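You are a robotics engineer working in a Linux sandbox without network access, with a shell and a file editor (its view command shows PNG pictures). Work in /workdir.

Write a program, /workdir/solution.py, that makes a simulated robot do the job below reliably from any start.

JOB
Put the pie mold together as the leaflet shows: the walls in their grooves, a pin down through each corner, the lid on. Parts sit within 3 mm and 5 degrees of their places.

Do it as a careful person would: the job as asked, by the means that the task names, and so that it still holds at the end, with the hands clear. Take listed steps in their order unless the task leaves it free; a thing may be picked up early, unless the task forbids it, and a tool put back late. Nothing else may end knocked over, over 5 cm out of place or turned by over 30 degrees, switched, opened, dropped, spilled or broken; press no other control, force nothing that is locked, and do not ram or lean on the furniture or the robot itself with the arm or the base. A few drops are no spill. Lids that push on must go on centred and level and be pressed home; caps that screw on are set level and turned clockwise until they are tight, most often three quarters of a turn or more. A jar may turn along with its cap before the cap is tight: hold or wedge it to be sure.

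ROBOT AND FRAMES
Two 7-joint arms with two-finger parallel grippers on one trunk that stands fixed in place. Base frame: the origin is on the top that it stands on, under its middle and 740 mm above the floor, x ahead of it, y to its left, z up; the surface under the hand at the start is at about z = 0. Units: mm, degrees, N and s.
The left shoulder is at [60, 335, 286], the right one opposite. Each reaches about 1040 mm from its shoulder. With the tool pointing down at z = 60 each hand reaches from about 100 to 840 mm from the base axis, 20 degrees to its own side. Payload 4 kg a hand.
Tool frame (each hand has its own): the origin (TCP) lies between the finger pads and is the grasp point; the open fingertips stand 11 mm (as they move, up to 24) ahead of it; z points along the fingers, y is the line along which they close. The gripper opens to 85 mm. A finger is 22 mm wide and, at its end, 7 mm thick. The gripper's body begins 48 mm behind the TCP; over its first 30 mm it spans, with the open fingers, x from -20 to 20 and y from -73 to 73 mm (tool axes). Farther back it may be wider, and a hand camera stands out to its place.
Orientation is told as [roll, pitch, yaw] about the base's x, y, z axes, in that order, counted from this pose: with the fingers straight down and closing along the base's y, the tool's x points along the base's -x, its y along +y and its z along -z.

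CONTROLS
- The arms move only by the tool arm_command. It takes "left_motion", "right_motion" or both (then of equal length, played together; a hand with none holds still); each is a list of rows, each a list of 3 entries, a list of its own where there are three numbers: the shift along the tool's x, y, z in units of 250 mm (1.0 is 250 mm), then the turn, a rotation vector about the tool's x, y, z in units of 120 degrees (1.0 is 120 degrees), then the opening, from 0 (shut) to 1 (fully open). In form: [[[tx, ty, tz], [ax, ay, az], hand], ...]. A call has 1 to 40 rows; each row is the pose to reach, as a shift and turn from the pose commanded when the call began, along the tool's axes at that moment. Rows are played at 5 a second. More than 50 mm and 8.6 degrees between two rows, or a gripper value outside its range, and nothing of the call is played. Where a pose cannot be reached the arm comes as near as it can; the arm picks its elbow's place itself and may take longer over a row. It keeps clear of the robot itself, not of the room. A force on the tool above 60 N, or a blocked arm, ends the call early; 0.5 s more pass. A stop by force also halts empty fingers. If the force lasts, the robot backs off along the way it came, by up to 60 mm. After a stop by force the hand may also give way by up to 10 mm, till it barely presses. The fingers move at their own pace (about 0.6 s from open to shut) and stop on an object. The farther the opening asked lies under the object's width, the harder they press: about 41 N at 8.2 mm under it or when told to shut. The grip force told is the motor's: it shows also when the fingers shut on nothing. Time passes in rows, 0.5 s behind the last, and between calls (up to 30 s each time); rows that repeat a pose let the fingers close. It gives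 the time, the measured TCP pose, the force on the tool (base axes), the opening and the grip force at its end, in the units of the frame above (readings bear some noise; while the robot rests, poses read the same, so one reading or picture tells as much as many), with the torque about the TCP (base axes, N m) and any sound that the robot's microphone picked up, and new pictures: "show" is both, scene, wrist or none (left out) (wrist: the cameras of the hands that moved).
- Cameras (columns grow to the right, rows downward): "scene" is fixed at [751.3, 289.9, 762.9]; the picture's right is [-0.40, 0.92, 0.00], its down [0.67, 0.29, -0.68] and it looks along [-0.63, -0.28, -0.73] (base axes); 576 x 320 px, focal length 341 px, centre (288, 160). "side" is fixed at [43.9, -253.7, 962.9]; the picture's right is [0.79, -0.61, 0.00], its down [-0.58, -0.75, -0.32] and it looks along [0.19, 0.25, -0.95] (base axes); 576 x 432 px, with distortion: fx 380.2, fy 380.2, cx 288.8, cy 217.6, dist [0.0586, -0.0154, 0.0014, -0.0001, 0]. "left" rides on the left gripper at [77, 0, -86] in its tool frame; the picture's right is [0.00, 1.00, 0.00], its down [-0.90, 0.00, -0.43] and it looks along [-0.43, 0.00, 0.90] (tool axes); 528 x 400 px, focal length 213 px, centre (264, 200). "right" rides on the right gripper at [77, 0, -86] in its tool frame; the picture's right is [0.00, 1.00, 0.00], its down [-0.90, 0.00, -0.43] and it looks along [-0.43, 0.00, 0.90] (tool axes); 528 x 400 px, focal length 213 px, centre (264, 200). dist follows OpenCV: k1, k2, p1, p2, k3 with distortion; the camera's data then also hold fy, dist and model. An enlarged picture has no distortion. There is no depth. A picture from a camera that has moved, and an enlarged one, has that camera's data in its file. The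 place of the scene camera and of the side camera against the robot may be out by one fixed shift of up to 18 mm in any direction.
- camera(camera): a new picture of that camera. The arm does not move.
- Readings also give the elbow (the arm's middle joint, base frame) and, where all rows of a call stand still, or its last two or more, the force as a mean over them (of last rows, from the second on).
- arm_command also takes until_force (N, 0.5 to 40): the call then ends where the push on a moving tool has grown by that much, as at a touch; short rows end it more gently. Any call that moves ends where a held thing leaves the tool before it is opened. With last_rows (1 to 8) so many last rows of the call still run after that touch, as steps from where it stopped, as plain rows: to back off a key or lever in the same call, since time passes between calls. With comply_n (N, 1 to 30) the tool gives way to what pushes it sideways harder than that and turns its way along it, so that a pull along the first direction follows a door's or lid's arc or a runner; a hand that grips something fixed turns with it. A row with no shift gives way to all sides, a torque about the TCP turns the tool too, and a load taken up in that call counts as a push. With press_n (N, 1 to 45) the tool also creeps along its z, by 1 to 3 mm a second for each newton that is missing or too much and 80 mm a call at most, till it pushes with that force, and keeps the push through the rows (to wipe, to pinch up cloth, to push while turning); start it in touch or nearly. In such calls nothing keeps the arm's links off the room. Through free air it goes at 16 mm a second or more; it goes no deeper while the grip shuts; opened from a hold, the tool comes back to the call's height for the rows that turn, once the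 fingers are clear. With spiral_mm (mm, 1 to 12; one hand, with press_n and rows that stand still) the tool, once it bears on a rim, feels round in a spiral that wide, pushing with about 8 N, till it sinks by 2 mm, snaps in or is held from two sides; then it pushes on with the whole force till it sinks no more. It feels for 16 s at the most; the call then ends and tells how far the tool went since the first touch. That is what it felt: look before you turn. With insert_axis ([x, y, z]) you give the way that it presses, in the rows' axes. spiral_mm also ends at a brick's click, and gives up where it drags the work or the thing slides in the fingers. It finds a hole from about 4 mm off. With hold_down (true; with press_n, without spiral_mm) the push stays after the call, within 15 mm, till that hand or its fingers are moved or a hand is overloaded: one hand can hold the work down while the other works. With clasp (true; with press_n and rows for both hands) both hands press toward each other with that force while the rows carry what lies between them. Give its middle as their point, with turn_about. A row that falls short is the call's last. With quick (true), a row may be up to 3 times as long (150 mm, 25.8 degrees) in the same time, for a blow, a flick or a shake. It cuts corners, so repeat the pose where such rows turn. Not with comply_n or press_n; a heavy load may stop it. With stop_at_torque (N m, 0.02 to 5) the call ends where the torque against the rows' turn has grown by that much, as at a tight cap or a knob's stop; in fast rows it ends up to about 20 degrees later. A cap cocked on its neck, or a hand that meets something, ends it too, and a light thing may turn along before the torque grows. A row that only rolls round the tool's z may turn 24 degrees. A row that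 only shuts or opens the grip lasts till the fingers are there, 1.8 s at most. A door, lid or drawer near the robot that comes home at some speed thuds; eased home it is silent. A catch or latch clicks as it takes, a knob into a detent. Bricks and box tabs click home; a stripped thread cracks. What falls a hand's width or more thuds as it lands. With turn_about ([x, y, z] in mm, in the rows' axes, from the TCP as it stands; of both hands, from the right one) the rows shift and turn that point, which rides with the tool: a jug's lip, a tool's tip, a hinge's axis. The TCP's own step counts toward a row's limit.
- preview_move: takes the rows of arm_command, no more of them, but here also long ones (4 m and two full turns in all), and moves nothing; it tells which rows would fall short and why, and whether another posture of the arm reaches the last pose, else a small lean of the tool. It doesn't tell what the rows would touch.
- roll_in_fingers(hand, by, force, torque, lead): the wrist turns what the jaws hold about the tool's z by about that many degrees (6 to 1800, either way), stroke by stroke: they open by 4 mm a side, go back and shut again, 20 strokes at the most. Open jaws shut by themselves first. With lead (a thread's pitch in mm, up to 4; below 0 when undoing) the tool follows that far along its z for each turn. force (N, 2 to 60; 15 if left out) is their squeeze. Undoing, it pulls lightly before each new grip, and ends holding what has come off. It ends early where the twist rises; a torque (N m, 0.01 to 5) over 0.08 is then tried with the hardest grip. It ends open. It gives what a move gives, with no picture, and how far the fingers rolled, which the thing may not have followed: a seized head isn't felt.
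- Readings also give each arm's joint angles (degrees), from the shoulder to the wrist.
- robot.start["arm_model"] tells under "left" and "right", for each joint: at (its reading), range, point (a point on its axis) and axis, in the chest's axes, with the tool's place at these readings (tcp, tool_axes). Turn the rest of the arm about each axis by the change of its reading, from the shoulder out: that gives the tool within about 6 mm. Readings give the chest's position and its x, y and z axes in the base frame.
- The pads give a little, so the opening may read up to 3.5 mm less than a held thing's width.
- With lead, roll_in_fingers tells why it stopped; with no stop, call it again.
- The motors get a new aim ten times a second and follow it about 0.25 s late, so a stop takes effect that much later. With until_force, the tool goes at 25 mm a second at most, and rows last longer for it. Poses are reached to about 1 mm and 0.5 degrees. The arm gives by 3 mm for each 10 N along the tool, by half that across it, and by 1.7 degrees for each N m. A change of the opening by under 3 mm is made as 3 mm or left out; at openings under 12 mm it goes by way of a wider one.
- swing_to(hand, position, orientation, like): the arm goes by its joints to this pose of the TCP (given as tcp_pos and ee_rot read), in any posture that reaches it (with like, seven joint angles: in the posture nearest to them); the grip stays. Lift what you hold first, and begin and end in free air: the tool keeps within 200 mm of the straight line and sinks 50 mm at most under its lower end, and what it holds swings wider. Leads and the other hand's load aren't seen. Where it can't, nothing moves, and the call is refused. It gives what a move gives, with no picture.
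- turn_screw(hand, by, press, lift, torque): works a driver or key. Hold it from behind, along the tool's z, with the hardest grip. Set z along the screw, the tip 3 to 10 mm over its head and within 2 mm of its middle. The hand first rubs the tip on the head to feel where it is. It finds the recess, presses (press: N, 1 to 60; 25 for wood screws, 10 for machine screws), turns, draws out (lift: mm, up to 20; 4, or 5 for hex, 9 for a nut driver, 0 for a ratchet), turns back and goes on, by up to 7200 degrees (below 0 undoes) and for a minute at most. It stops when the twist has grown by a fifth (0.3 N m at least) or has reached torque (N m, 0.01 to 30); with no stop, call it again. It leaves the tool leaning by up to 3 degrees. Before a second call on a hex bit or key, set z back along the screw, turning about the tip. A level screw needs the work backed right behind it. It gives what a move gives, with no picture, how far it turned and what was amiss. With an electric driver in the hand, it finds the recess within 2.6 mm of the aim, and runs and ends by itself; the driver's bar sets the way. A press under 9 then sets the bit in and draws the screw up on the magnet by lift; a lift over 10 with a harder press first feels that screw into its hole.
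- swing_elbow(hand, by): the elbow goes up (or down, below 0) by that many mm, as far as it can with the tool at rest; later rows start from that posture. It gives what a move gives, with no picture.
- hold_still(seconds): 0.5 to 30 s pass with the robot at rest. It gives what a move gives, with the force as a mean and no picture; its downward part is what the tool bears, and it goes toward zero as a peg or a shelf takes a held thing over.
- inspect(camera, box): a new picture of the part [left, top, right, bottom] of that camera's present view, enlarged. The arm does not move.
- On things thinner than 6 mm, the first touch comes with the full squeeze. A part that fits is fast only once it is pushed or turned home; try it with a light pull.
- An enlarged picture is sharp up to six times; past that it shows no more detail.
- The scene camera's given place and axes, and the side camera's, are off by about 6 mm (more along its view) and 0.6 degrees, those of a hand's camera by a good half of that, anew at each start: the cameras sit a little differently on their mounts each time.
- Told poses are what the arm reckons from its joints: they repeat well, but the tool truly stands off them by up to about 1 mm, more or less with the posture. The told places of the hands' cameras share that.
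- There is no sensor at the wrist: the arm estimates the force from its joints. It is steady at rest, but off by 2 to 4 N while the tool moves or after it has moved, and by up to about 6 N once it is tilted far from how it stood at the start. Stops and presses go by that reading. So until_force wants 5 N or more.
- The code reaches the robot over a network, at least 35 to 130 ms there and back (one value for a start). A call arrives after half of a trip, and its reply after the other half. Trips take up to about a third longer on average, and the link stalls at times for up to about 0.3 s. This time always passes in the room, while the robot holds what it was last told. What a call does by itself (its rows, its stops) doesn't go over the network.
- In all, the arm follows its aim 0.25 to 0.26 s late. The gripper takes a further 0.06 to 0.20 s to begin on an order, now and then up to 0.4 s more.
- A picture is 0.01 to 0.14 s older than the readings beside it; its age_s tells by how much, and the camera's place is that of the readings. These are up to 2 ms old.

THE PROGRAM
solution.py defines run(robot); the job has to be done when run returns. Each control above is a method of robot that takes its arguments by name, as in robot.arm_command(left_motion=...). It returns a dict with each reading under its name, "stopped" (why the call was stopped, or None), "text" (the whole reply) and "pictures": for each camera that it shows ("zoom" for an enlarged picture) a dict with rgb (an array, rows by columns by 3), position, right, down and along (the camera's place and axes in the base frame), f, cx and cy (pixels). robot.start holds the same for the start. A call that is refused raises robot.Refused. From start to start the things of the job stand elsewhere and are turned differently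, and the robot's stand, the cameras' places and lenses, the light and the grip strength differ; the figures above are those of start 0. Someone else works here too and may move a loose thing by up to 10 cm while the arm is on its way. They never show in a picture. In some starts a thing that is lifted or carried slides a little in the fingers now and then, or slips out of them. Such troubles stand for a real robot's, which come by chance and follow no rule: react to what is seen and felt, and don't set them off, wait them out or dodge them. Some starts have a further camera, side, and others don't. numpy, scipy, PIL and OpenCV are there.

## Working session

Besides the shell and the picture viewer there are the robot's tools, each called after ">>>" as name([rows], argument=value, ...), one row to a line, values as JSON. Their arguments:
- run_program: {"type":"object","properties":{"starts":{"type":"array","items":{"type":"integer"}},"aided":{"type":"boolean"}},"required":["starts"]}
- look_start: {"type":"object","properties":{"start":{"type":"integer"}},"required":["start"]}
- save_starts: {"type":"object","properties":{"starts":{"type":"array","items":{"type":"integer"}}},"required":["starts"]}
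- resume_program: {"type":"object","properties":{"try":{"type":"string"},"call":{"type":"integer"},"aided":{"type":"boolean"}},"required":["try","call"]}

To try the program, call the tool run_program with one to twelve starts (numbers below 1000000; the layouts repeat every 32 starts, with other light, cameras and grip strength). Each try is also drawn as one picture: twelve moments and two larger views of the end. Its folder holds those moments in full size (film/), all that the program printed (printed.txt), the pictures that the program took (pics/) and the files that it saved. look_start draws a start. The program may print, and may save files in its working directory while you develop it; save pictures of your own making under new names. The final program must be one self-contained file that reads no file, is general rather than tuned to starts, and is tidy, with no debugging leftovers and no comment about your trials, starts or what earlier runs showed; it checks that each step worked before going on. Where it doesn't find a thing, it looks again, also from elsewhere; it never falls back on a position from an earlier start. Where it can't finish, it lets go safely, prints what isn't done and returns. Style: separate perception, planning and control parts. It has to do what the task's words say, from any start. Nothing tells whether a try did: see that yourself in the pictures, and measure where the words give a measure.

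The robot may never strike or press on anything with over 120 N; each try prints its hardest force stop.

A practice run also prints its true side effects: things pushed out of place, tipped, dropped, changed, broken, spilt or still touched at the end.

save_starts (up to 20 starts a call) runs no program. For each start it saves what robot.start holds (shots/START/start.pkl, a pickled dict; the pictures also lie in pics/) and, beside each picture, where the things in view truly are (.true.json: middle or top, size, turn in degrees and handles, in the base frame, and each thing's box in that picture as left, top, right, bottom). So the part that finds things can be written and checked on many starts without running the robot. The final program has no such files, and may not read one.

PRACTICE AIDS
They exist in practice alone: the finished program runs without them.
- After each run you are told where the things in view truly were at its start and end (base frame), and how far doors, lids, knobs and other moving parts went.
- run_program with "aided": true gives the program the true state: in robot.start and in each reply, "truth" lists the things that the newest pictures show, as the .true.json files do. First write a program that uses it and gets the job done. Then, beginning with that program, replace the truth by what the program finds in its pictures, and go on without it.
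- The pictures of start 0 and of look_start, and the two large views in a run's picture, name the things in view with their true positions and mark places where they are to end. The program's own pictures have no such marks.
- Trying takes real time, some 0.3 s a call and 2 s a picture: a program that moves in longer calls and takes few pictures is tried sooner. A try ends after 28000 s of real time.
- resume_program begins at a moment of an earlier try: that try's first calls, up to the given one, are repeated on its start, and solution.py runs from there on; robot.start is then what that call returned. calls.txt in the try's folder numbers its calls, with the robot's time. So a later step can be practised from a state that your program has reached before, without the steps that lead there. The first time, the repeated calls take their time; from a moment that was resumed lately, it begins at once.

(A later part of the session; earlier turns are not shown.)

```bash
cd /workdir; cat src/50_arm.py src/55_plan.py
```

```text
# ======================================================================================
# Planning: the arms' kinematics
# ======================================================================================

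class Chain:
    """One arm's joints."""

    def __init__(self, model, chest):
        self.at, self.limits = np.array(model["at"]), np.array(model["range"])
        self.points = apply(chest, model["point"])
        self.axes = unit(np.array(model["axis"]) @ chest[:3, :3].T)
        self.tool = chest @ pose(model["tcp"], Rotation.from_matrix(np.array(model["tool_axes"]).T).as_matrix())
        self.root = self.points[0] * [1, 1, 0]

    def forward(self, joints):
        """For rows of joint angles: the tool's place and axes, and each joint's point and axis."""
        axes, shift = np.tile(np.eye(3), (len(joints), 1, 1)), np.zeros((len(joints), 3))
        points, directions = [], []
        for point, axis, angle in zip(self.points, self.axes, np.radians(joints - self.at).T):
            points.append(axes @ point + shift)
            directions.append(axes @ axis)
            cross = cross_matrix(axis)
            axes = axes @ (np.eye(3) + np.sin(angle)[:, None, None] * cross + (1 - np.cos(angle))[:, None, None] * (cross @ cross))
            shift = points[-1] - axes @ point
        return axes @ self.tool[:3, 3] + shift, axes @ self.tool[:3, :3], np.stack(points, 1), np.stack(directions, 1)

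    def solve(self, targets, joints, rounds=25):
        """Joint angles that reach each target from a first guess each, and whether they do."""
        targets, joints = np.asarray(targets), np.array(joints, float)
        for _ in range(rounds):
            place, axes, points, directions = self.forward(joints)
            spin = Rotation.from_matrix(targets[:, :3, :3] @ axes.transpose(0, 2, 1)).as_rotvec()
            error = np.hstack([(targets[:, :3, 3] - place) / 300, spin])
            jacobian = np.concatenate([np.cross(directions, place[:, None] - points) / 300, directions], 2)
            square = jacobian.transpose(0, 2, 1) @ jacobian + 0.002 * np.eye(6)
            step = np.degrees(jacobian @ np.linalg.solve(square, error[..., None]))[..., 0]
            joints += step / np.maximum(1, np.abs(step).max(1, keepdims=True) / 30)
        return joints, np.abs(error).max(1) < 0.003

    def strain(self, joints):
        """How awkward postures are; infinite outside the joints' ranges."""
        margin = np.minimum(joints - self.limits[:, 0], self.limits[:, 1] - joints)
        cost = (np.maximum(0, 1 - margin / [30, 20, 30, 12, 30, 15, 50]) ** 2).sum(-1) * 3
        cost += (joints[..., 0] / 150) ** 2 + (joints[..., 2] / 90) ** 2 + (joints[..., 4] / 120) ** 2
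        cost += np.maximum(0, 1 - np.abs(joints[..., 5]) / 25) + np.maximum(0, 1 - joints[..., 3] / 40)
        return np.where(margin.min(-1) > 2, cost, np.inf)

    def postures(self, targets):
        """For each target the posture with the elbow up, and its strain; infinite where the arm would cross the trunk."""
        targets = np.asarray(targets)
        reaches = (targets[:, :3, 3] - WRIST_BACK * targets[:, :3, 2] - self.root) * [1, 1, 0]
        seeds = np.tile([0.0, 25, 0, 90, 0, 65, 0], (len(targets), 1))
        seeds[:, 0] = np.degrees(np.arctan2(reaches[:, 1], reaches[:, 0])) * self.axes[0, 2]
        roll = np.einsum("ni,nij->nj", targets[:, :3, 0], self.forward(seeds)[1])
        seeds[:, 6] = np.degrees(np.arctan2(roll[:, 1], roll[:, 0])) * np.sign(self.axes[6] @ self.tool[:3, 2])
        joints, reached = self.solve(targets, seeds)
        joints = (joints + 180) % 360 - 180
        share = np.clip(-(reaches @ self.root) / (reaches ** 2).sum(1), 0, 1)
        past_trunk = np.linalg.norm(self.root + share[:, None] * reaches, axis=1) > 85
        return joints, np.where(reached & past_trunk, self.strain(joints), np.inf)

    def poses(self, joints):
        return [pose(place, axes) for place, axes in zip(*self.forward(np.atleast_2d(joints))[:2])]
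# ======================================================================================
# Planning: grasps, viewpoints and routes
# ======================================================================================

CRUISE = 108.0
REGRASP = 15.0


def tool_down(position=(0, 0, 0), yaw=0.0, pitch=0.0):
    return pose(position, turn(Z, yaw) @ turn(Y, pitch) @ TOOL_DOWN)


def straight(start, goal, step=45.0, spin_step=8.0):
    """Poses from start (left out) to goal, close enough together for rows."""
    twist = twist_between(start, goal)
    count = int(max(1, np.ceil(np.linalg.norm(twist[:3]) / step), np.ceil(np.linalg.norm(twist[3:]) / spin_step)))
    return [twisted(start, twist * (i + 1) / count) for i in range(count)]


class Room:
    """The things above a floor that a hand and its load have to keep clear of, and the tool poses at which a step has failed."""

    def __init__(self, bodies, failed=(), floor=-np.inf):
        points = np.vstack([body.cloud for body in bodies])
        self.points, self.failed = points[points[:, 2] > floor], failed

    def clearance(self, tools, opening, load=None):
        """The least clearance over the tool's poses; load is a body in the tool's frame."""
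        riders = [Body(hand_shape(round(opening)), np.eye(4))] + ([load] if load else [])
        return min(Body(rider.shape, tool @ rider.pose).clearance(self.points) for tool in tools for rider in riders)

    def distrust(self, tool):
        """What it costs to try a pose once more."""
        return 4 * sum((np.array(gap(tool, failed)) < (8, 6)).all() for failed in self.failed)


def lowest(tool, opening, load=None):
    """The height of the lowest point of a hand and its load."""
    riders = [Body(hand_shape(round(opening)), np.eye(4))] + ([load] if load else [])
    return min(apply(tool @ rider.pose, rider.shape.skeleton)[:, 2].min() for rider in riders)


def crowding(clearance):
    """What it costs to come this near to something."""
    return np.inf if clearance < 1.5 else 40 / clearance ** 1.3


class Grasp:
    """Where the tool stands in a part's frame, how wide the part is there, and how far the fingers open."""

    def __init__(self, pads, approach, closing, depth, width, opening, cost=0.0, lean=0.0, flat=False):
        """pads is the point between the pads, depth how far the fingertips reach past it.

        With lean the hand comes in that much askew, and the part leans over to it as the fingers shut.
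        A flat grasp serves only to lay a part down elsewhere or to pass it to the other hand.
        """
        axes = np.stack([np.cross(closing, approach), closing, approach], 1)
        self.tool, self.pads = pose(pads + (depth - fingertip(width)) * approach, axes), pose((fingertip(width) - depth) * Z)
        self.entry = self.tool @ self.pads @ pose(axes=turn(X, lean)) @ inverse(self.pads)
        self.width, self.opening, self.cost, self.flat = width, opening, cost, flat
        self.release = min(width + 16, FULL_OPENING)

    def clamped(self, load):
        """A load's pose in the tool's frame once the pads have centred it and, unless it is round, lined it up."""
        planned = inverse(self.tool)
        twist = twist_between(self.pads, load.pose @ self.tool @ self.pads) * [1, 0, 1, 0, 1, load.shape is LID]
        return twisted_about(planned, twist, self.pads[:3, 3])


def top_grasps(offsets, pitches=(0,), leans=(0,)):
    """Grasps of a wall by its upper edge."""
    return [Grasp(np.array([offset, 0, WALL_HEIGHT - 14]), turn(Y, pitch) @ -Z, side * Y, 15, WALL_THICKNESS, opening,
                  abs(offset) / 25 + abs(pitch) / 20 + abs(lean) / 5 + (34 - opening) / 30, lean)
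            for offset, pitch, lean, side, opening in itertools.product(offsets, pitches, leans, (1, -1), (34, 22))]


def flat_grasps(wall):
    """Grasps of a lying wall by two opposite edges; where it slopes, the hand stays nearly level."""
    down = -np.sign(wall.pose[2, 1]) * Y
    slope = (90 - wall.lean) * np.sign(wall.pose[2, 1])
    levelled = turn(X, slope - np.clip(slope, -5, 5))
    offsets = (-42, -30, 30, 42) if wall.shape is LONG_WALL else (-16, 0, 16)
    holds = [(np.array([offset, 0, WALL_HEIGHT / 2]), levelled @ down, levelled @ Z, WALL_HEIGHT, 79, abs(offset) / 25) for offset in offsets]
    if wall.shape is SHORT_WALL:
        holds += [(height * Z, down, X, 2 * SHORT_WALL.half_plate, FULL_OPENING, abs(height - 26) / 20) for height in (26, 18)]
    return [Grasp(pads, turn(closing, pitch) @ approach, side * closing, depth, width, opening, cost + abs(pitch) / 6 + 7 - depth, flat=True)
            for pads, approach, closing, width, opening, cost in holds
            for side, pitch, depth in itertools.product((1, -1), (0, -12, 12, -22, 22), (7, 3.5))]


def pin_grasps(pin):
    """Grasps of a pin by its head. The hand leans only to its camera's side, so that the point stays in view."""
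    def grasp(closing, pitch, depth, opening, cost):
        return Grasp(PIN_HEAD_MIDDLE * Z, turn(closing, -pitch) @ -Z, closing, depth, PIN_HEAD_WIDTH, opening, cost, flat=pitch > 75)

    if pin.lean < 30:
        return [grasp(turn(Z, yaw) @ Y, pitch, 7.5 - pitch / 6, 38, pitch / 8) for yaw in range(0, 360, 30) for pitch in (0, 14)]
    across = unit(np.cross(pin.pose[2, :3], Z))
    return [grasp(across, pitch, 1.0 + 3 * (pitch > 75), opening, abs(pitch - 45) / 20 + (34 - opening) / 20)
            for pitch in (35, 45, 55, 65, 90, 115) for opening in (34, 22)]


def grasps(part):
    """The ways to take a part as it stands or lies."""
    if part.shape in WALLS and part.lean > 45:
        return flat_grasps(part)
    if part.shape is LONG_WALL:
        return top_grasps((0, -25, 25), (0, -20, 20)) + top_grasps((0, -25, 25), leans=(-12, 12))
    if part.shape is SHORT_WALL:
        return top_grasps((0,), (0, -11, 11, -20, 20)) + top_grasps((0,), (0, -11, 11), (-12, 12, -21, 21))
    if part.shape is LID:
        return [Grasp((LID_HEIGHT - 8) * Z, -Z, turn(Z, yaw) @ Y, 10, KNOB_WIDTH, opening, 0.3 * (yaw % 90 != 0) + (50 - opening) / 12)
                for yaw in range(0, 360, 45) for opening in (50, 36)]
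    return pin_grasps(part)


def reaching_costs(arm, tools):
    """The strain of coming to each pose, and the postures there. The elbow and the last joint have to keep some slack."""
    joints, strain = arm.chain.postures([*tools, *(shifted(tool, 90 * Z) for tool in tools), *(backed_off(tool, 95) for tool in tools)])
    strain[(joints[:, 3] < 14) | (np.abs(joints[:, 6]) > 166)] = np.inf
    return strain.reshape(3, -1).max(0), joints[:len(tools)]


def picking_cost(tool, grasp, room):
    way = [backed_off(tool, distance) for distance in (0, 20, 45, 90)]
    return grasp.cost + room.distrust(tool) + crowding(min(room.clearance(way, grasp.opening), room.clearance(way[:1], grasp.width) + 1))


def placing_cost(tool, grasp, room):
    return room.distrust(tool) + crowding(room.clearance([tool, shifted(tool, 25 * Z), shifted(tool, 90 * Z)], grasp.release))


def carrying_cost(part, goal):
    """A pin goes to a near corner rather than across the open mold."""
    return gap(part.pose, goal)[0] / 60 if part.shape is PIN else 0.0


def cheapest(options, dear_cost, most=np.inf):
    """The least of options (cost, ...) once dear_cost, which is never below 0, is added; None if all are barred.

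    No more than most options that are not barred are compared.
    """
    best, least = None, np.inf
    for cost, *option in sorted(options, key=lambda option: option[0]):
        if cost >= least or most == 0:
            break
        total = cost + dear_cost(*option)
        most -= int(np.isfinite(total))
        if total < least:
            best, least = option, total
    return None if best is None else (least, *best)


def plan_lifts(part, arms, room):
    """(cost, arm, grasp) for each way to pick the part up."""
    ways = [(picking_cost(part.pose @ grasp.entry, grasp, room), grasp) for grasp in grasps(part)]
    ways = [(cost, grasp) for cost, grasp in ways if np.isfinite(cost)]
    options = []
    for arm in arms if ways else ():
        strains = reaching_costs(arm, [part.pose @ grasp.entry for _, grasp in ways])[0]
        options += [(cost + strain + 0.7 * arm.parked, arm, grasp) for (cost, grasp), strain in zip(ways, strains) if np.isfinite(strain)]
    return options


def plan_transfer(part, lifts, goals, room):
    """The best of the lifts for taking the part to one of the goals in one hand, or None."""
    options = []
    for arm in dict.fromkeys(arm for _, arm, _ in lifts):
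        ways = [(cost, grasp, goal) for cost, lifter, grasp in lifts if lifter is arm for goal in goals]
        before = arm.chain.postures([part.pose @ grasp.entry for _, grasp, _ in ways[::len(goals)]])[0]
        strains, after = reaching_costs(arm, [goal @ grasp.tool for _, grasp, goal in ways])
        efforts = strains + np.abs(after - np.repeat(before, len(goals), 0)).max(1) / 200
        options += [(cost + effort + carrying_cost(part, goal), arm, grasp, goal) for (cost, grasp, goal), effort in zip(ways, efforts)]
    best = cheapest(options, lambda arm, grasp, goal: placing_cost(goal @ grasp.tool, grasp, room))
    return best and best[:3]


def plan_delivery(arm, goals, room):
    """The index of the goal that the arm best brings its load to, or None."""
    tools = [goal @ inverse(arm.load.pose) for goal in goals]
    strains, joints = reaching_costs(arm, tools)
    efforts = strains + np.abs(joints - arm.joints).max(1) / 200
    options = [(effort + carrying_cost(arm.carried, goal), index) for index, (effort, goal) in enumerate(zip(efforts, goals))]
    best = cheapest(options, lambda index: placing_cost(tools[index], arm.grasp, room))


def plan_meeting(shape, giver, hold, taker, goals, room):
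    """(cost, the wall's pose, the taker's grasp) for passing on a wall that is held flat, or None."""
    offset = 0 if shape is SHORT_WALL else hold.tool[0, 3] - 52 * np.sign(hold.tool[0, 3])
    giving_hand = Room([Body(hand_shape(round(FULL_OPENING)), hold.tool)])
    takes = [(take.cost + crowding(giving_hand.clearance([take.tool], take.opening)), take) for take in top_grasps([offset])]
    if np.isinf([cost for cost, _ in takes]).all():
        return None
    meetings, options = [], []
    for x, bearing in itertools.product((270, 340), (-25, 0, 25)):
        away = turn(Z, bearing) @ (-giver.side * Y)
        up, facing = unit(away + Z), unit(away - Z) * np.sign(hold.tool[1, 2])
        meetings.append(pose((x, 0, 190), np.stack([np.cross(facing, up), facing, up], 1)))
    giving = reaching_costs(giver, [meeting @ hold.tool for meeting in meetings])[0]
    for cost, take in takes:
        cost += min(reaching_costs(taker, [goal @ take.tool for goal in goals])[0].min(), 5.0)
        taking = reaching_costs(taker, [backed_off(meeting @ take.tool, 40) for meeting in meetings])[0]
        options += [(cost + strain, meeting, take) for strain, meeting in zip(giving + taking, meetings)]

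    def crowded(meeting, take):
        return crowding(room.clearance([backed_off(meeting @ grasp.tool, back) for grasp in (hold, take) for back in (0, 90)], 60) - 10)

    return cheapest(options, crowded)


def plan_pick(part, goals, arms, room):
    """(cost, arm, grasp) for the start of a part's way to one of the goals, if need be by way of the table; or None."""
    def passing(giver, hold):
        return (plan_meeting(part.shape, giver, hold, arms[giver is arms[0]], goals, room) or [np.inf])[0]

    lifts = plan_lifts(part, arms, room)
    ways = [(cost + REGRASP, arm, grasp) for cost, arm, grasp in lifts]
    if goals:
        ways.append(plan_transfer(part, [lift for lift in lifts if not lift[2].flat], goals, room))
        ways.append(cheapest([lift for lift in lifts if lift[2].flat and part.shape in WALLS], passing, 6))
    return min(filter(None, ways), key=lambda way: way[0], default=None)


def plan_rest(arm, arms, table):
    """A pose for the load on a bare spot of the table, from where it can go on to its place; or None."""
    shape, room = arm.load.shape, Room(table.obstacles())
    underside = arm.grasp.tool[:3, 2] * [shape is PIN, 1, 0]
    stance = resting(shape, turn(np.cross(Z, underside), 90 * arm.grasp.flat), 0)
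    mold = Body(MOLD_ROOM, table.base.pose)
    spots = [Body(shape, pose((x, y, 0), turn(Z, yaw)) @ stance)
             for x in range(130, 560, 20) for y in range(-330, 450, 20) for yaw in range(0, 180, 45)]
    spots = [spot for spot in spots if np.isfinite(table.roughness(spot)) and mold.clearance(spot.cloud, 50) > 30]
    spots += [Body(shape, twisted_about(spot.pose, np.array([0, 0, 0, 0, 0, 180]), spot.centre)) for spot in spots]
    tools = [spot.pose @ inverse(arm.load.pose) for spot in spots]
    strains = reaching_costs(arm, tools)[0] if spots else []
    options = [(strain + np.linalg.norm(spot.centre - mold.centre) / 100 + 40 * table.roughness(spot) ** 0.5, spot, tool)
               for strain, spot, tool in zip(strains, spots, tools)]

    def onward(spot, tool):
        cost = crowding(spot.clearance(room.points) - 10) + placing_cost(tool, arm.grasp, room)
        return cost + (plan_pick(spot, table.goals(shape), arms, room) or [50])[0] if np.isfinite(cost) else cost

    best = cheapest(options, onward, 16)
    return best and best[1].pose


def pressing_spots(part):
    """Points on top of a part that fingertips may press on without upsetting it."""
    if part.shape is LID:
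        return apply(part.pose, [(x, 0, LID_LIP + 2.5) for x in (-45, 45)])
    if part.lean < 35:
        return []
    if part.shape is PIN:
        return apply(part.pose, [PIN_HEAD_MIDDLE * Z]) + PIN_HEAD_WIDTH / 2 * Z
    return apply(part.pose, [(0, 0, WALL_HEIGHT / 2 + offset) for offset in (0, -14, 14)])


def plan_drag(part, arms, room, table):
    """(cost, arm, tool, shift) for sliding a part, with shut fingers pressed on it, to where it can be taken; or None."""
    def moved(shift):
        return Body(part.shape, shifted(part.pose, shift))

    def merit(shift):
        passing = min(moved(share * shift).clearance(room.points) for share in (0.2, 0.4, 0.7, 1))
        if passing < min(part.clearance(room.points), 2) - 0.5:
            return np.inf
        return 20 * table.roughness(moved(shift)) + min((lift[0] for lift in plan_lifts(moved(shift), arms, room)), default=np.inf)

    def cramped(arm, tool, shift):
        return crowding(room.clearance([tool, backed_off(tool, 45), backed_off(tool, 90), shifted(tool, shift / 2), shifted(tool, shift)], 0))

    tools = [backed_off(tool_down(spot, yaw, pitch), fingertip(0))
             for spot in pressing_spots(part) for yaw in range(0, 360, 45) for pitch in (0, -15, 15)]
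    shifts = [length * turn(Z, bearing)[:, 0] for length in (25, 50) for bearing in range(0, 360, 30)]
    options = []
    for (cost, shift), arm in itertools.product([(merit(shift), shift) for shift in shifts if tools], arms):
        for strain, tool in zip(reaching_costs(arm, tools)[0], tools) if np.isfinite(cost) else ():
            askew = angle_between(tool[:3, 2], -Z) / 10 + np.linalg.norm((tool @ pose(fingertip(0) * Z))[:2, 3] - part.centre[:2]) / 15
            options.append((cost + strain + askew + room.distrust(tool), arm, tool, shift))
    return cheapest(options, cramped, 12)


def plan_viewpoint(arm, eyes, points, room):
    """A tool pose that has the camera at one of the eyes (the earlier the better), seeing the points; or None."""
    turns = [tool_down(yaw=yaw, pitch=pitch) for yaw in range(0, 360, 30) for pitch in (-15, 0, 15)]
    tools = [shifted(tool, eye - (tool @ arm.camera)[:3, 3]) for eye in eyes for tool in turns]
    joints, strains = arm.chain.postures(tools)
    options = []
    for index, (tool, posture, strain) in enumerate(zip(tools, joints, strains)):
        pixels = arm.pixels(tool, points)[0] / arm.frame
        seen = ((pixels > 0.02) & (pixels < [0.98, 0.57])).all(1).mean()
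        effort = 0 if arm.parked else np.abs(posture - arm.joints).max() / 100
        options.append((strain + effort + 8 * (1 - seen) + 0.6 * (index // len(turns)), tool))
    best = cheapest(options, lambda tool: crowding(room.clearance([tool], FULL_OPENING) - 15))


def lean_and_yaw(tool):
    """A tool's orientation as the shortest lean from straight down (a rotation vector) and a yaw."""
    lean = unit(np.cross(-Z, tool[:3, 2])) * angle_between(-Z, tool[:3, 2])
    upright = Rotation.from_rotvec(-lean, degrees=True).as_matrix() @ tool[:3, :3] @ TOOL_DOWN
    return lean, heading(upright[:, 0])


def cruise(start, goal, stops, extra_turn, floor, opening, load):
    """A path over the stops (x, y) with everything above floor: up, across while turning, and down."""
    (lean_a, yaw_a), (lean_b, yaw_b) = lean_and_yaw(start), lean_and_yaw(goal)
    spin = (yaw_b - yaw_a + 180) % 360 - 180
    spin -= extra_turn * 360 * np.sign(spin)
    corners = np.array([start[:2, 3], *stops, goal[:2, 3]])
    covered = np.concatenate([[0], np.cumsum(np.linalg.norm(np.diff(corners, axis=0), axis=1) + 1e-6)])
    count = int(max(covered[-1] / 40, abs(start[2, 3] - goal[2, 3]) / 40, (abs(spin) + np.linalg.norm(lean_b - lean_a)) / 7.5)) + 1
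    path = [start]
    for share in np.linspace(0, 1, count + 1):
        axes = Rotation.from_rotvec(lean_a + share * (lean_b - lean_a), degrees=True).as_matrix() @ turn(Z, yaw_a + share * spin) @ TOOL_DOWN
        place = [np.interp(share * covered[-1], covered, column) for column in corners.T]
        tool = pose([*place, start[2, 3] + share * (goal[2, 3] - start[2, 3])], axes)
        tool = shifted(tool, max(0, floor - lowest(tool, opening, load)) * Z)
        path += straight(path[-1], tool) if sum(gap(path[-1], tool)) > 0.5 else []
    return path[1:] + straight(path[-1], goal)


def plan_routes(arm, goal, room):
    """Paths from where the arm is to the goal that are clear and keep its joints easy, the best first."""
    middle = (arm.aim[:2, 3] + goal[:2, 3]) / 2
    detours = [[], [middle + 90 * unit(middle - arm.chain.root[:2])], [(290, 0)], [(360, 120 * arm.side)]]
    for limit, floor, stops, extra_turn in itertools.product((5, 15), (CRUISE, 190, 290), detours, (0, 1)):
        path = cruise(arm.aim, goal, stops, extra_turn, floor, arm.opening, arm.load)
        joints, strains = arm.chain.postures([arm.aim, *path])
        smooth = np.abs(np.diff(np.vstack([arm.joints, joints])[:, 6])).max() < 100
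        if smooth and strains[1:].max() < max(limit, strains[0], strains[-1]) + 0.5 and np.isfinite(strains[1:]).all():
            high = [tool for tool in path if lowest(tool, arm.opening, arm.load) > CRUISE - 1]
            needed = min(15, *(room.clearance([tool], arm.opening, arm.load) - 1 for tool in high[:1] + high[-1:])) if high else 0
            if not high or room.clearance(high, arm.opening, arm.load) >= needed:
                yield path
```

```bash
cd /workdir; cat src/60_control.py
```

```text
# ======================================================================================
# Control: moving one arm and its camera
# ======================================================================================

PARKED_JOINTS = np.array([0.0, 0, 0, 38, 0, 108, 0])


class Setback(Exception):
    """A step did not work out; the job looks again and tries anew."""


class NoRoute(Setback):
    """An arm cannot get to a pose, and has not set out for it."""


class Arm:
    """One arm: what it was last told, what it last read, and what it holds."""

    def __init__(self, robot, name):
        self.robot, self.name, self.reading = robot, name, robot.start
        chest = pose(robot.start["chest position"], Rotation.from_matrix(np.array(robot.start["chest axes"]).T).as_matrix())
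        self.chain = Chain(robot.start["arm_model"][name], chest)
        self.side = np.sign(self.chain.root[1])
        self.aim, self.grip, self.parked = self.pose, FULL_OPENING, False
        self.load, self.grasp, self.misses = None, None, 0
        picture = robot.start["pictures"][name]
        self.focal, self.middle = picture["f"], np.array([picture["cx"], picture["cy"]])
        self.frame = np.array(picture["rgb"].shape[1::-1])
        self.camera = inverse(self.pose) @ View.told_pose(picture)

    @property
    def pose(self):
        axes = Rotation.from_euler("xyz", self.reading[self.name + "_ee_rot"], degrees=True).as_matrix()
        return pose(self.reading[self.name + "_tcp_pos"], axes @ TOOL_DOWN)

    @property
    def opening(self):
        return max(self.reading[self.name + "_opening"], 0.0)

    @property
    def force(self):
        return np.array(self.reading[self.name + "_wrist_force"])

    @property
    def joints(self):
        return np.array(self.reading[self.name + "_joint angles"])

    @property
    def hand(self):
        return Body(hand_shape(round(self.opening)), self.pose)

    @property
    def carried(self):
        """The load where it now is."""
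        return Body(self.load.shape, self.pose @ self.load.pose)

    @property
    def bite(self):
        """How deep the load sits between the fingers."""
        cloud = self.load.cloud
        return fingertip(self.grasp.width) - cloud[np.abs(cloud[:, 0]) < 11, 2].min(initial=fingertip(self.grasp.width))

    @property
    def slides(self):
        """By how much the load may have slid since it was last seen, and still be in the fingers."""
        return np.arange(-max((self.load.pose @ self.grasp.tool)[2, 3], 0), max(self.bite, 1), 3.0)

    def rows(self, path):
        """Rows for a path; the turn stays continuous past half a turn."""
        rows, last = [], np.zeros(3)
        for place in path:
            local = inverse(self.aim) @ place
            spin = Rotation.from_matrix(local[:3, :3]).as_rotvec(degrees=True)
            last = min(spin, spin - 360 * unit(spin), key=lambda option: np.linalg.norm(option - last))
            rows.append([(local[:3, 3] / 250).tolist(), (last / 120).tolist(), float(self.grip / FULL_OPENING)])
        return rows

    def can_follow(self, path):
        picked = path[::-1][::int(np.ceil(len(path) / 40))][::-1]
        try:
            reply = self.robot.preview_move(**{self.name + "_motion": self.rows(picked)})
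        except self.robot.Refused as refusal:
            log("   preview refused", refusal)  # DEV
            return False
        if "fall short" in reply["text"]: log("   preview", reply["text"][:200], self.joints.round(), path[-1][:3, 3].round())  # DEV
        return "fall short" not in reply["text"]

    def follow(self, path, touching=False, **options):
        """Plays a path. Gives why it stopped early, or None."""
        while path:
            count = next((i for i, place in enumerate(path[:40]) if gap(self.aim, place)[1] > 100), min(40, len(path)))
            piece, path = path[:max(count, 1)], path[max(count, 1):]
            self.reading = self.robot.arm_command(**{self.name + "_motion": self.rows(piece)}, show="none", **options)
            stopped = self.reading["stopped"] or ("out of reach" if "out of reach" in self.reading["text"] else None)
            if stopped:
                log("   stopped", self.name, stopped, self.pose[:3, 3], self.force)  # DEV
                self.aim = self.pose
                return stopped
            miss = twist_between(piece[-1], self.pose)
            self.aim = twisted(piece[-1], miss * (0 if touching else 1.0 if np.linalg.norm(miss[:3]) > 4 else 0.25))
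        return None

    def move(self, goal, step=45.0):
        """Goes straight to the goal, through free air."""
        stopped = self.follow(straight(self.aim, goal, step))
        if stopped:
            raise Setback(f"the {self.name} arm was stopped: {stopped}")

    def feel(self, goal, step=2.0, force=10.0):
        """Creeps toward the goal. Tells whether something holds the tool back; a second, slower touch confirms it."""
        way, touched = unit(goal[:3, 3] - self.pose[:3, 3]), False
        while not touched and self.follow(straight(self.aim, goal, step), touching=True, until_force=force):
            touched = self.follow(straight(self.aim, goal, 1.0)[:10], touching=True, until_force=force)
        log("   feel", bool(touched), twist_between(goal, self.pose)[:3].round(1), self.force)  # DEV
        self.check_load()
        return bool(touched) or (goal - self.pose)[:3, 3] @ way > 1.5

    def wiggle(self, middle, radius):
        """Circles outward and back in round a pose, level with the table."""
        radii = radius * np.interp(np.arange(28), (0, 10, 20, 27), (0.2, 1, 1, 0))
        self.follow([shifted(middle, size * turn(Z, 45 * i)[:, 0]) for i, size in enumerate(radii)], touching=True)
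        log("   wiggle", twist_between(middle, self.pose)[:3].round(1), self.force)  # DEV

    def ease_down(self, goal):
        """Lowers the load to the goal, shaking it past edges that it catches on. Gives how far above it it stays."""
        def above():
            return self.pose[2, 3] - goal[2, 3]

        for radius in (0, 1.3, 2.2):
            if radius:
                self.wiggle(shifted(goal, max(above() - 2, 0) * Z), radius)
            self.feel(shifted(goal, -3.5 * Z), 1.0, 8.0)
            if above() < 1:
                break
        return above()

    def peck(self, goal):
        """Lowers a pin gently to the goal; where it lands on a rim, it lifts off and tries beside. Tells whether it got there."""
        for attempt, shift in enumerate([np.zeros(3), *(1.5 * turn(Z, yaw) @ unit(goal[:3, 1] * [1, 1, 0]) for yaw in (90, 270, 0, 180))]):
            if attempt:
                self.move(shifted(self.aim, 4 * Z))
                self.settle(shifted(goal, shift + (self.aim - goal)[2, 3] * Z))
            self.follow(straight(self.aim, shifted(goal, shift), 0.8), touching=True, until_force=6)
            log("   peck", attempt, twist_between(goal, self.pose)[:3].round(1), self.force)  # DEV
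            self.check_load()
            if (self.pose - goal)[2, 3] < 2.5:
                return True
        return False

    def wipe(self, shift, force=9.0):
        """Moves level with the table while the fingertips press on what is under them."""
        self.aim = self.pose
        down = self.aim[:3, :3].T @ -Z
        self.follow(straight(self.aim, shifted(self.aim, shift), 3.0), touching=True, press_n=force, insert_axis=down.tolist())
        log("   wipe", self.pose[:3, 3], self.force, self.reading["text"][:200])  # DEV

    def check_load(self):
        if self.load and self.opening < max(self.grasp.width - 4, 0.8):
            shape, self.load = self.load.shape, None
            raise Setback(f"a {NAMES[shape]} slipped out of the fingers")

    def settle(self, goal, tolerance=(0.3, 0.15)):
        """Goes to the goal and takes out what the arm is still off by."""
        self.move(goal, 15.0)
        for _ in range(3):
            if (np.array(gap(self.pose, goal)) < tolerance).all():
                break
            self.aim = self.pose
            self.move(goal)

    def set_grip(self, opening):
        self.grip = float(np.clip(opening, 0, FULL_OPENING))
        self.follow([self.aim] * 5, touching=True)

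    def swing(self, goal, like):
        """Goes by the joints; tells whether the arm got there."""
        angles = Rotation.from_matrix(goal[:3, :3] @ TOOL_DOWN).as_euler("xyz", degrees=True)
        try:
            self.reading = self.robot.swing_to(hand=self.name, position=goal[:3, 3].tolist(),
                                               orientation=angles.tolist(), like=like.tolist())
        except self.robot.Refused as refusal:
            log("   swing refused", self.name, refusal, self.joints.round(), like.round())  # DEV
            return False
        arrived = gap(self.pose, goal)[0] < 4 and not self.reading["stopped"]
        if not arrived: log("   swing failed", self.name, self.reading["text"][:200])  # DEV
        self.aim = goal if arrived else self.pose
        return arrived

    def rise(self, height):
        """Lifts the hand and its load straight up until all is above the height."""
        lift = height - lowest(self.aim, self.opening, self.load)
        if lift > 1:
            self.follow(straight(self.aim, shifted(self.aim, lift * Z)))

    def withdraw(self):
        """Takes the hand, with what it still holds, up and out of whatever it is among."""
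        if self.load and self.opening < max(self.grasp.width - 4, 0.8):
            self.load = None
        if not self.parked:
            self.aim = self.pose
            if not self.load and self.pose[2, 3] < 250:
                self.follow(straight(self.aim, backed_off(self.aim, 40), 10.0))
            if self.load and lowest(self.aim, self.opening, self.load) < 75:
                self.feel(shifted(self.aim, 60 * Z), 5.0, 20.0)
            self.rise(CRUISE + 30)

    def change_posture(self, goal, room):
        """Swings, high over the table, into the posture that suits the goal."""
        (posture,), _ = self.chain.postures([goal])
        if not self.parked:
            self.rise(300)
        for x, y in ((310, 200 * self.side), (330, 60 * self.side), (380, 300 * self.side)):
            tools = [tool_down((x, y, 400 if self.load else 340), yaw) for yaw in range(0, 360, 15)]
            joints, strains = self.chain.postures(tools)
            best = np.argmin(strains + np.abs(joints[:, 6] - posture[6]) / 30)
            if room.clearance([tools[best]], self.opening, self.load) > 20 and self.swing(tools[best], joints[best]):
                self.parked = False
                return
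        raise Setback(f"the {self.name} arm finds no way to its work")

    def travel(self, goal, room):
        """Goes to a goal in free air, round whatever is in the way."""
        for fresh_posture in (self.parked, True):
            if fresh_posture:
                self.change_posture(goal, room)
            for path in itertools.islice(plan_routes(self, goal, room), 4):
                if self.can_follow(path):
                    stopped = self.follow(path)
                    log("  travel", self.name, len(path), goal[:3, 3].round(), self.joints.round(), stopped or "")  # DEV
                    if stopped:
                        raise Setback(f"the {self.name} arm was stopped: {stopped}")
                    return
        raise NoRoute(f"the {self.name} arm finds no route")

    def park(self, room):
        """Folds the arm up, out of the other's way."""
        if not self.parked:
            self.rise(300)
            joints = PARKED_JOINTS + [0, 0, 0, 0, 0, 0, np.clip(self.joints[6], -90, 90)]
            goal = self.chain.poses(joints)[0]
            if not self.swing(goal, joints):
                self.change_posture(tool_down((330, 200 * self.side, 340), 150 * self.side), room)
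                if not self.swing(goal, joints):
                    raise Setback(f"the {self.name} arm cannot be folded up")
            self.parked = True

    def pixels(self, tool, points):
        """Where the points show in the camera's whole picture with the tool at a pose, and their depths."""
        local = apply(inverse(tool @ self.camera), points)
        depth = np.maximum(local[:, 2:], 30)
        return self.middle + self.focal * local[:, :2] / depth, depth

    def frame_round(self, points, margin):
        """The part of the picture that holds the points with margin (mm) round them."""
        pixels, depth = self.pixels(self.pose, points)
        pad = margin * self.focal / depth
        low, high = np.clip((pixels - pad).min(0), 0, self.frame), np.clip((pixels + pad).max(0), 0, self.frame)
        size = self.frame * np.clip(((high - low) / self.frame).max(), 1 / 5.5, 1)
        corner = np.clip((low + high - size) / 2, 0, self.frame - size)
        return [*corner, *(corner + size)]

    def pictures(self, boxes):
        """Views of parts of the camera's picture, once the arm rests."""
        self.reading = self.robot.hold_still(seconds=0.5)
        self.check_load()
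        shot = Shot(self.pose @ self.camera, [self.hand])
        return [View(self.robot.inspect(camera=self.name, box=[int(round(edge)) for edge in box])["pictures"]["zoom"], shot)
                for box in boxes]

    def look_at(self, *point_sets, margin=12.0):
        return self.pictures([self.frame_round(points, margin) for points in point_sets])

    def calibrate(self):
        """Finds how the camera sits on the hand."""
        if self.opening < FULL_OPENING - 1:
            self.set_grip(FULL_OPENING)
        lines = apply(self.pose, OPEN_FINGERS.skeleton)
        views = self.look_at(*(lines[side * OPEN_FINGERS.skeleton[:, 1] > 0] for side in (1, -1)))
        views[0].shot.hand.clear()
        self.camera = self.camera @ camera_error(views, self.pose)

    def look_round(self):
        """Views of all that the fingers leave free, and of the whole picture."""
        return self.pictures([np.tile(self.frame, 2) * box for box in ((0, 0, 0.59, 0.59), (0.41, 0, 1, 0.59), (0, 0, 1, 1))])
```

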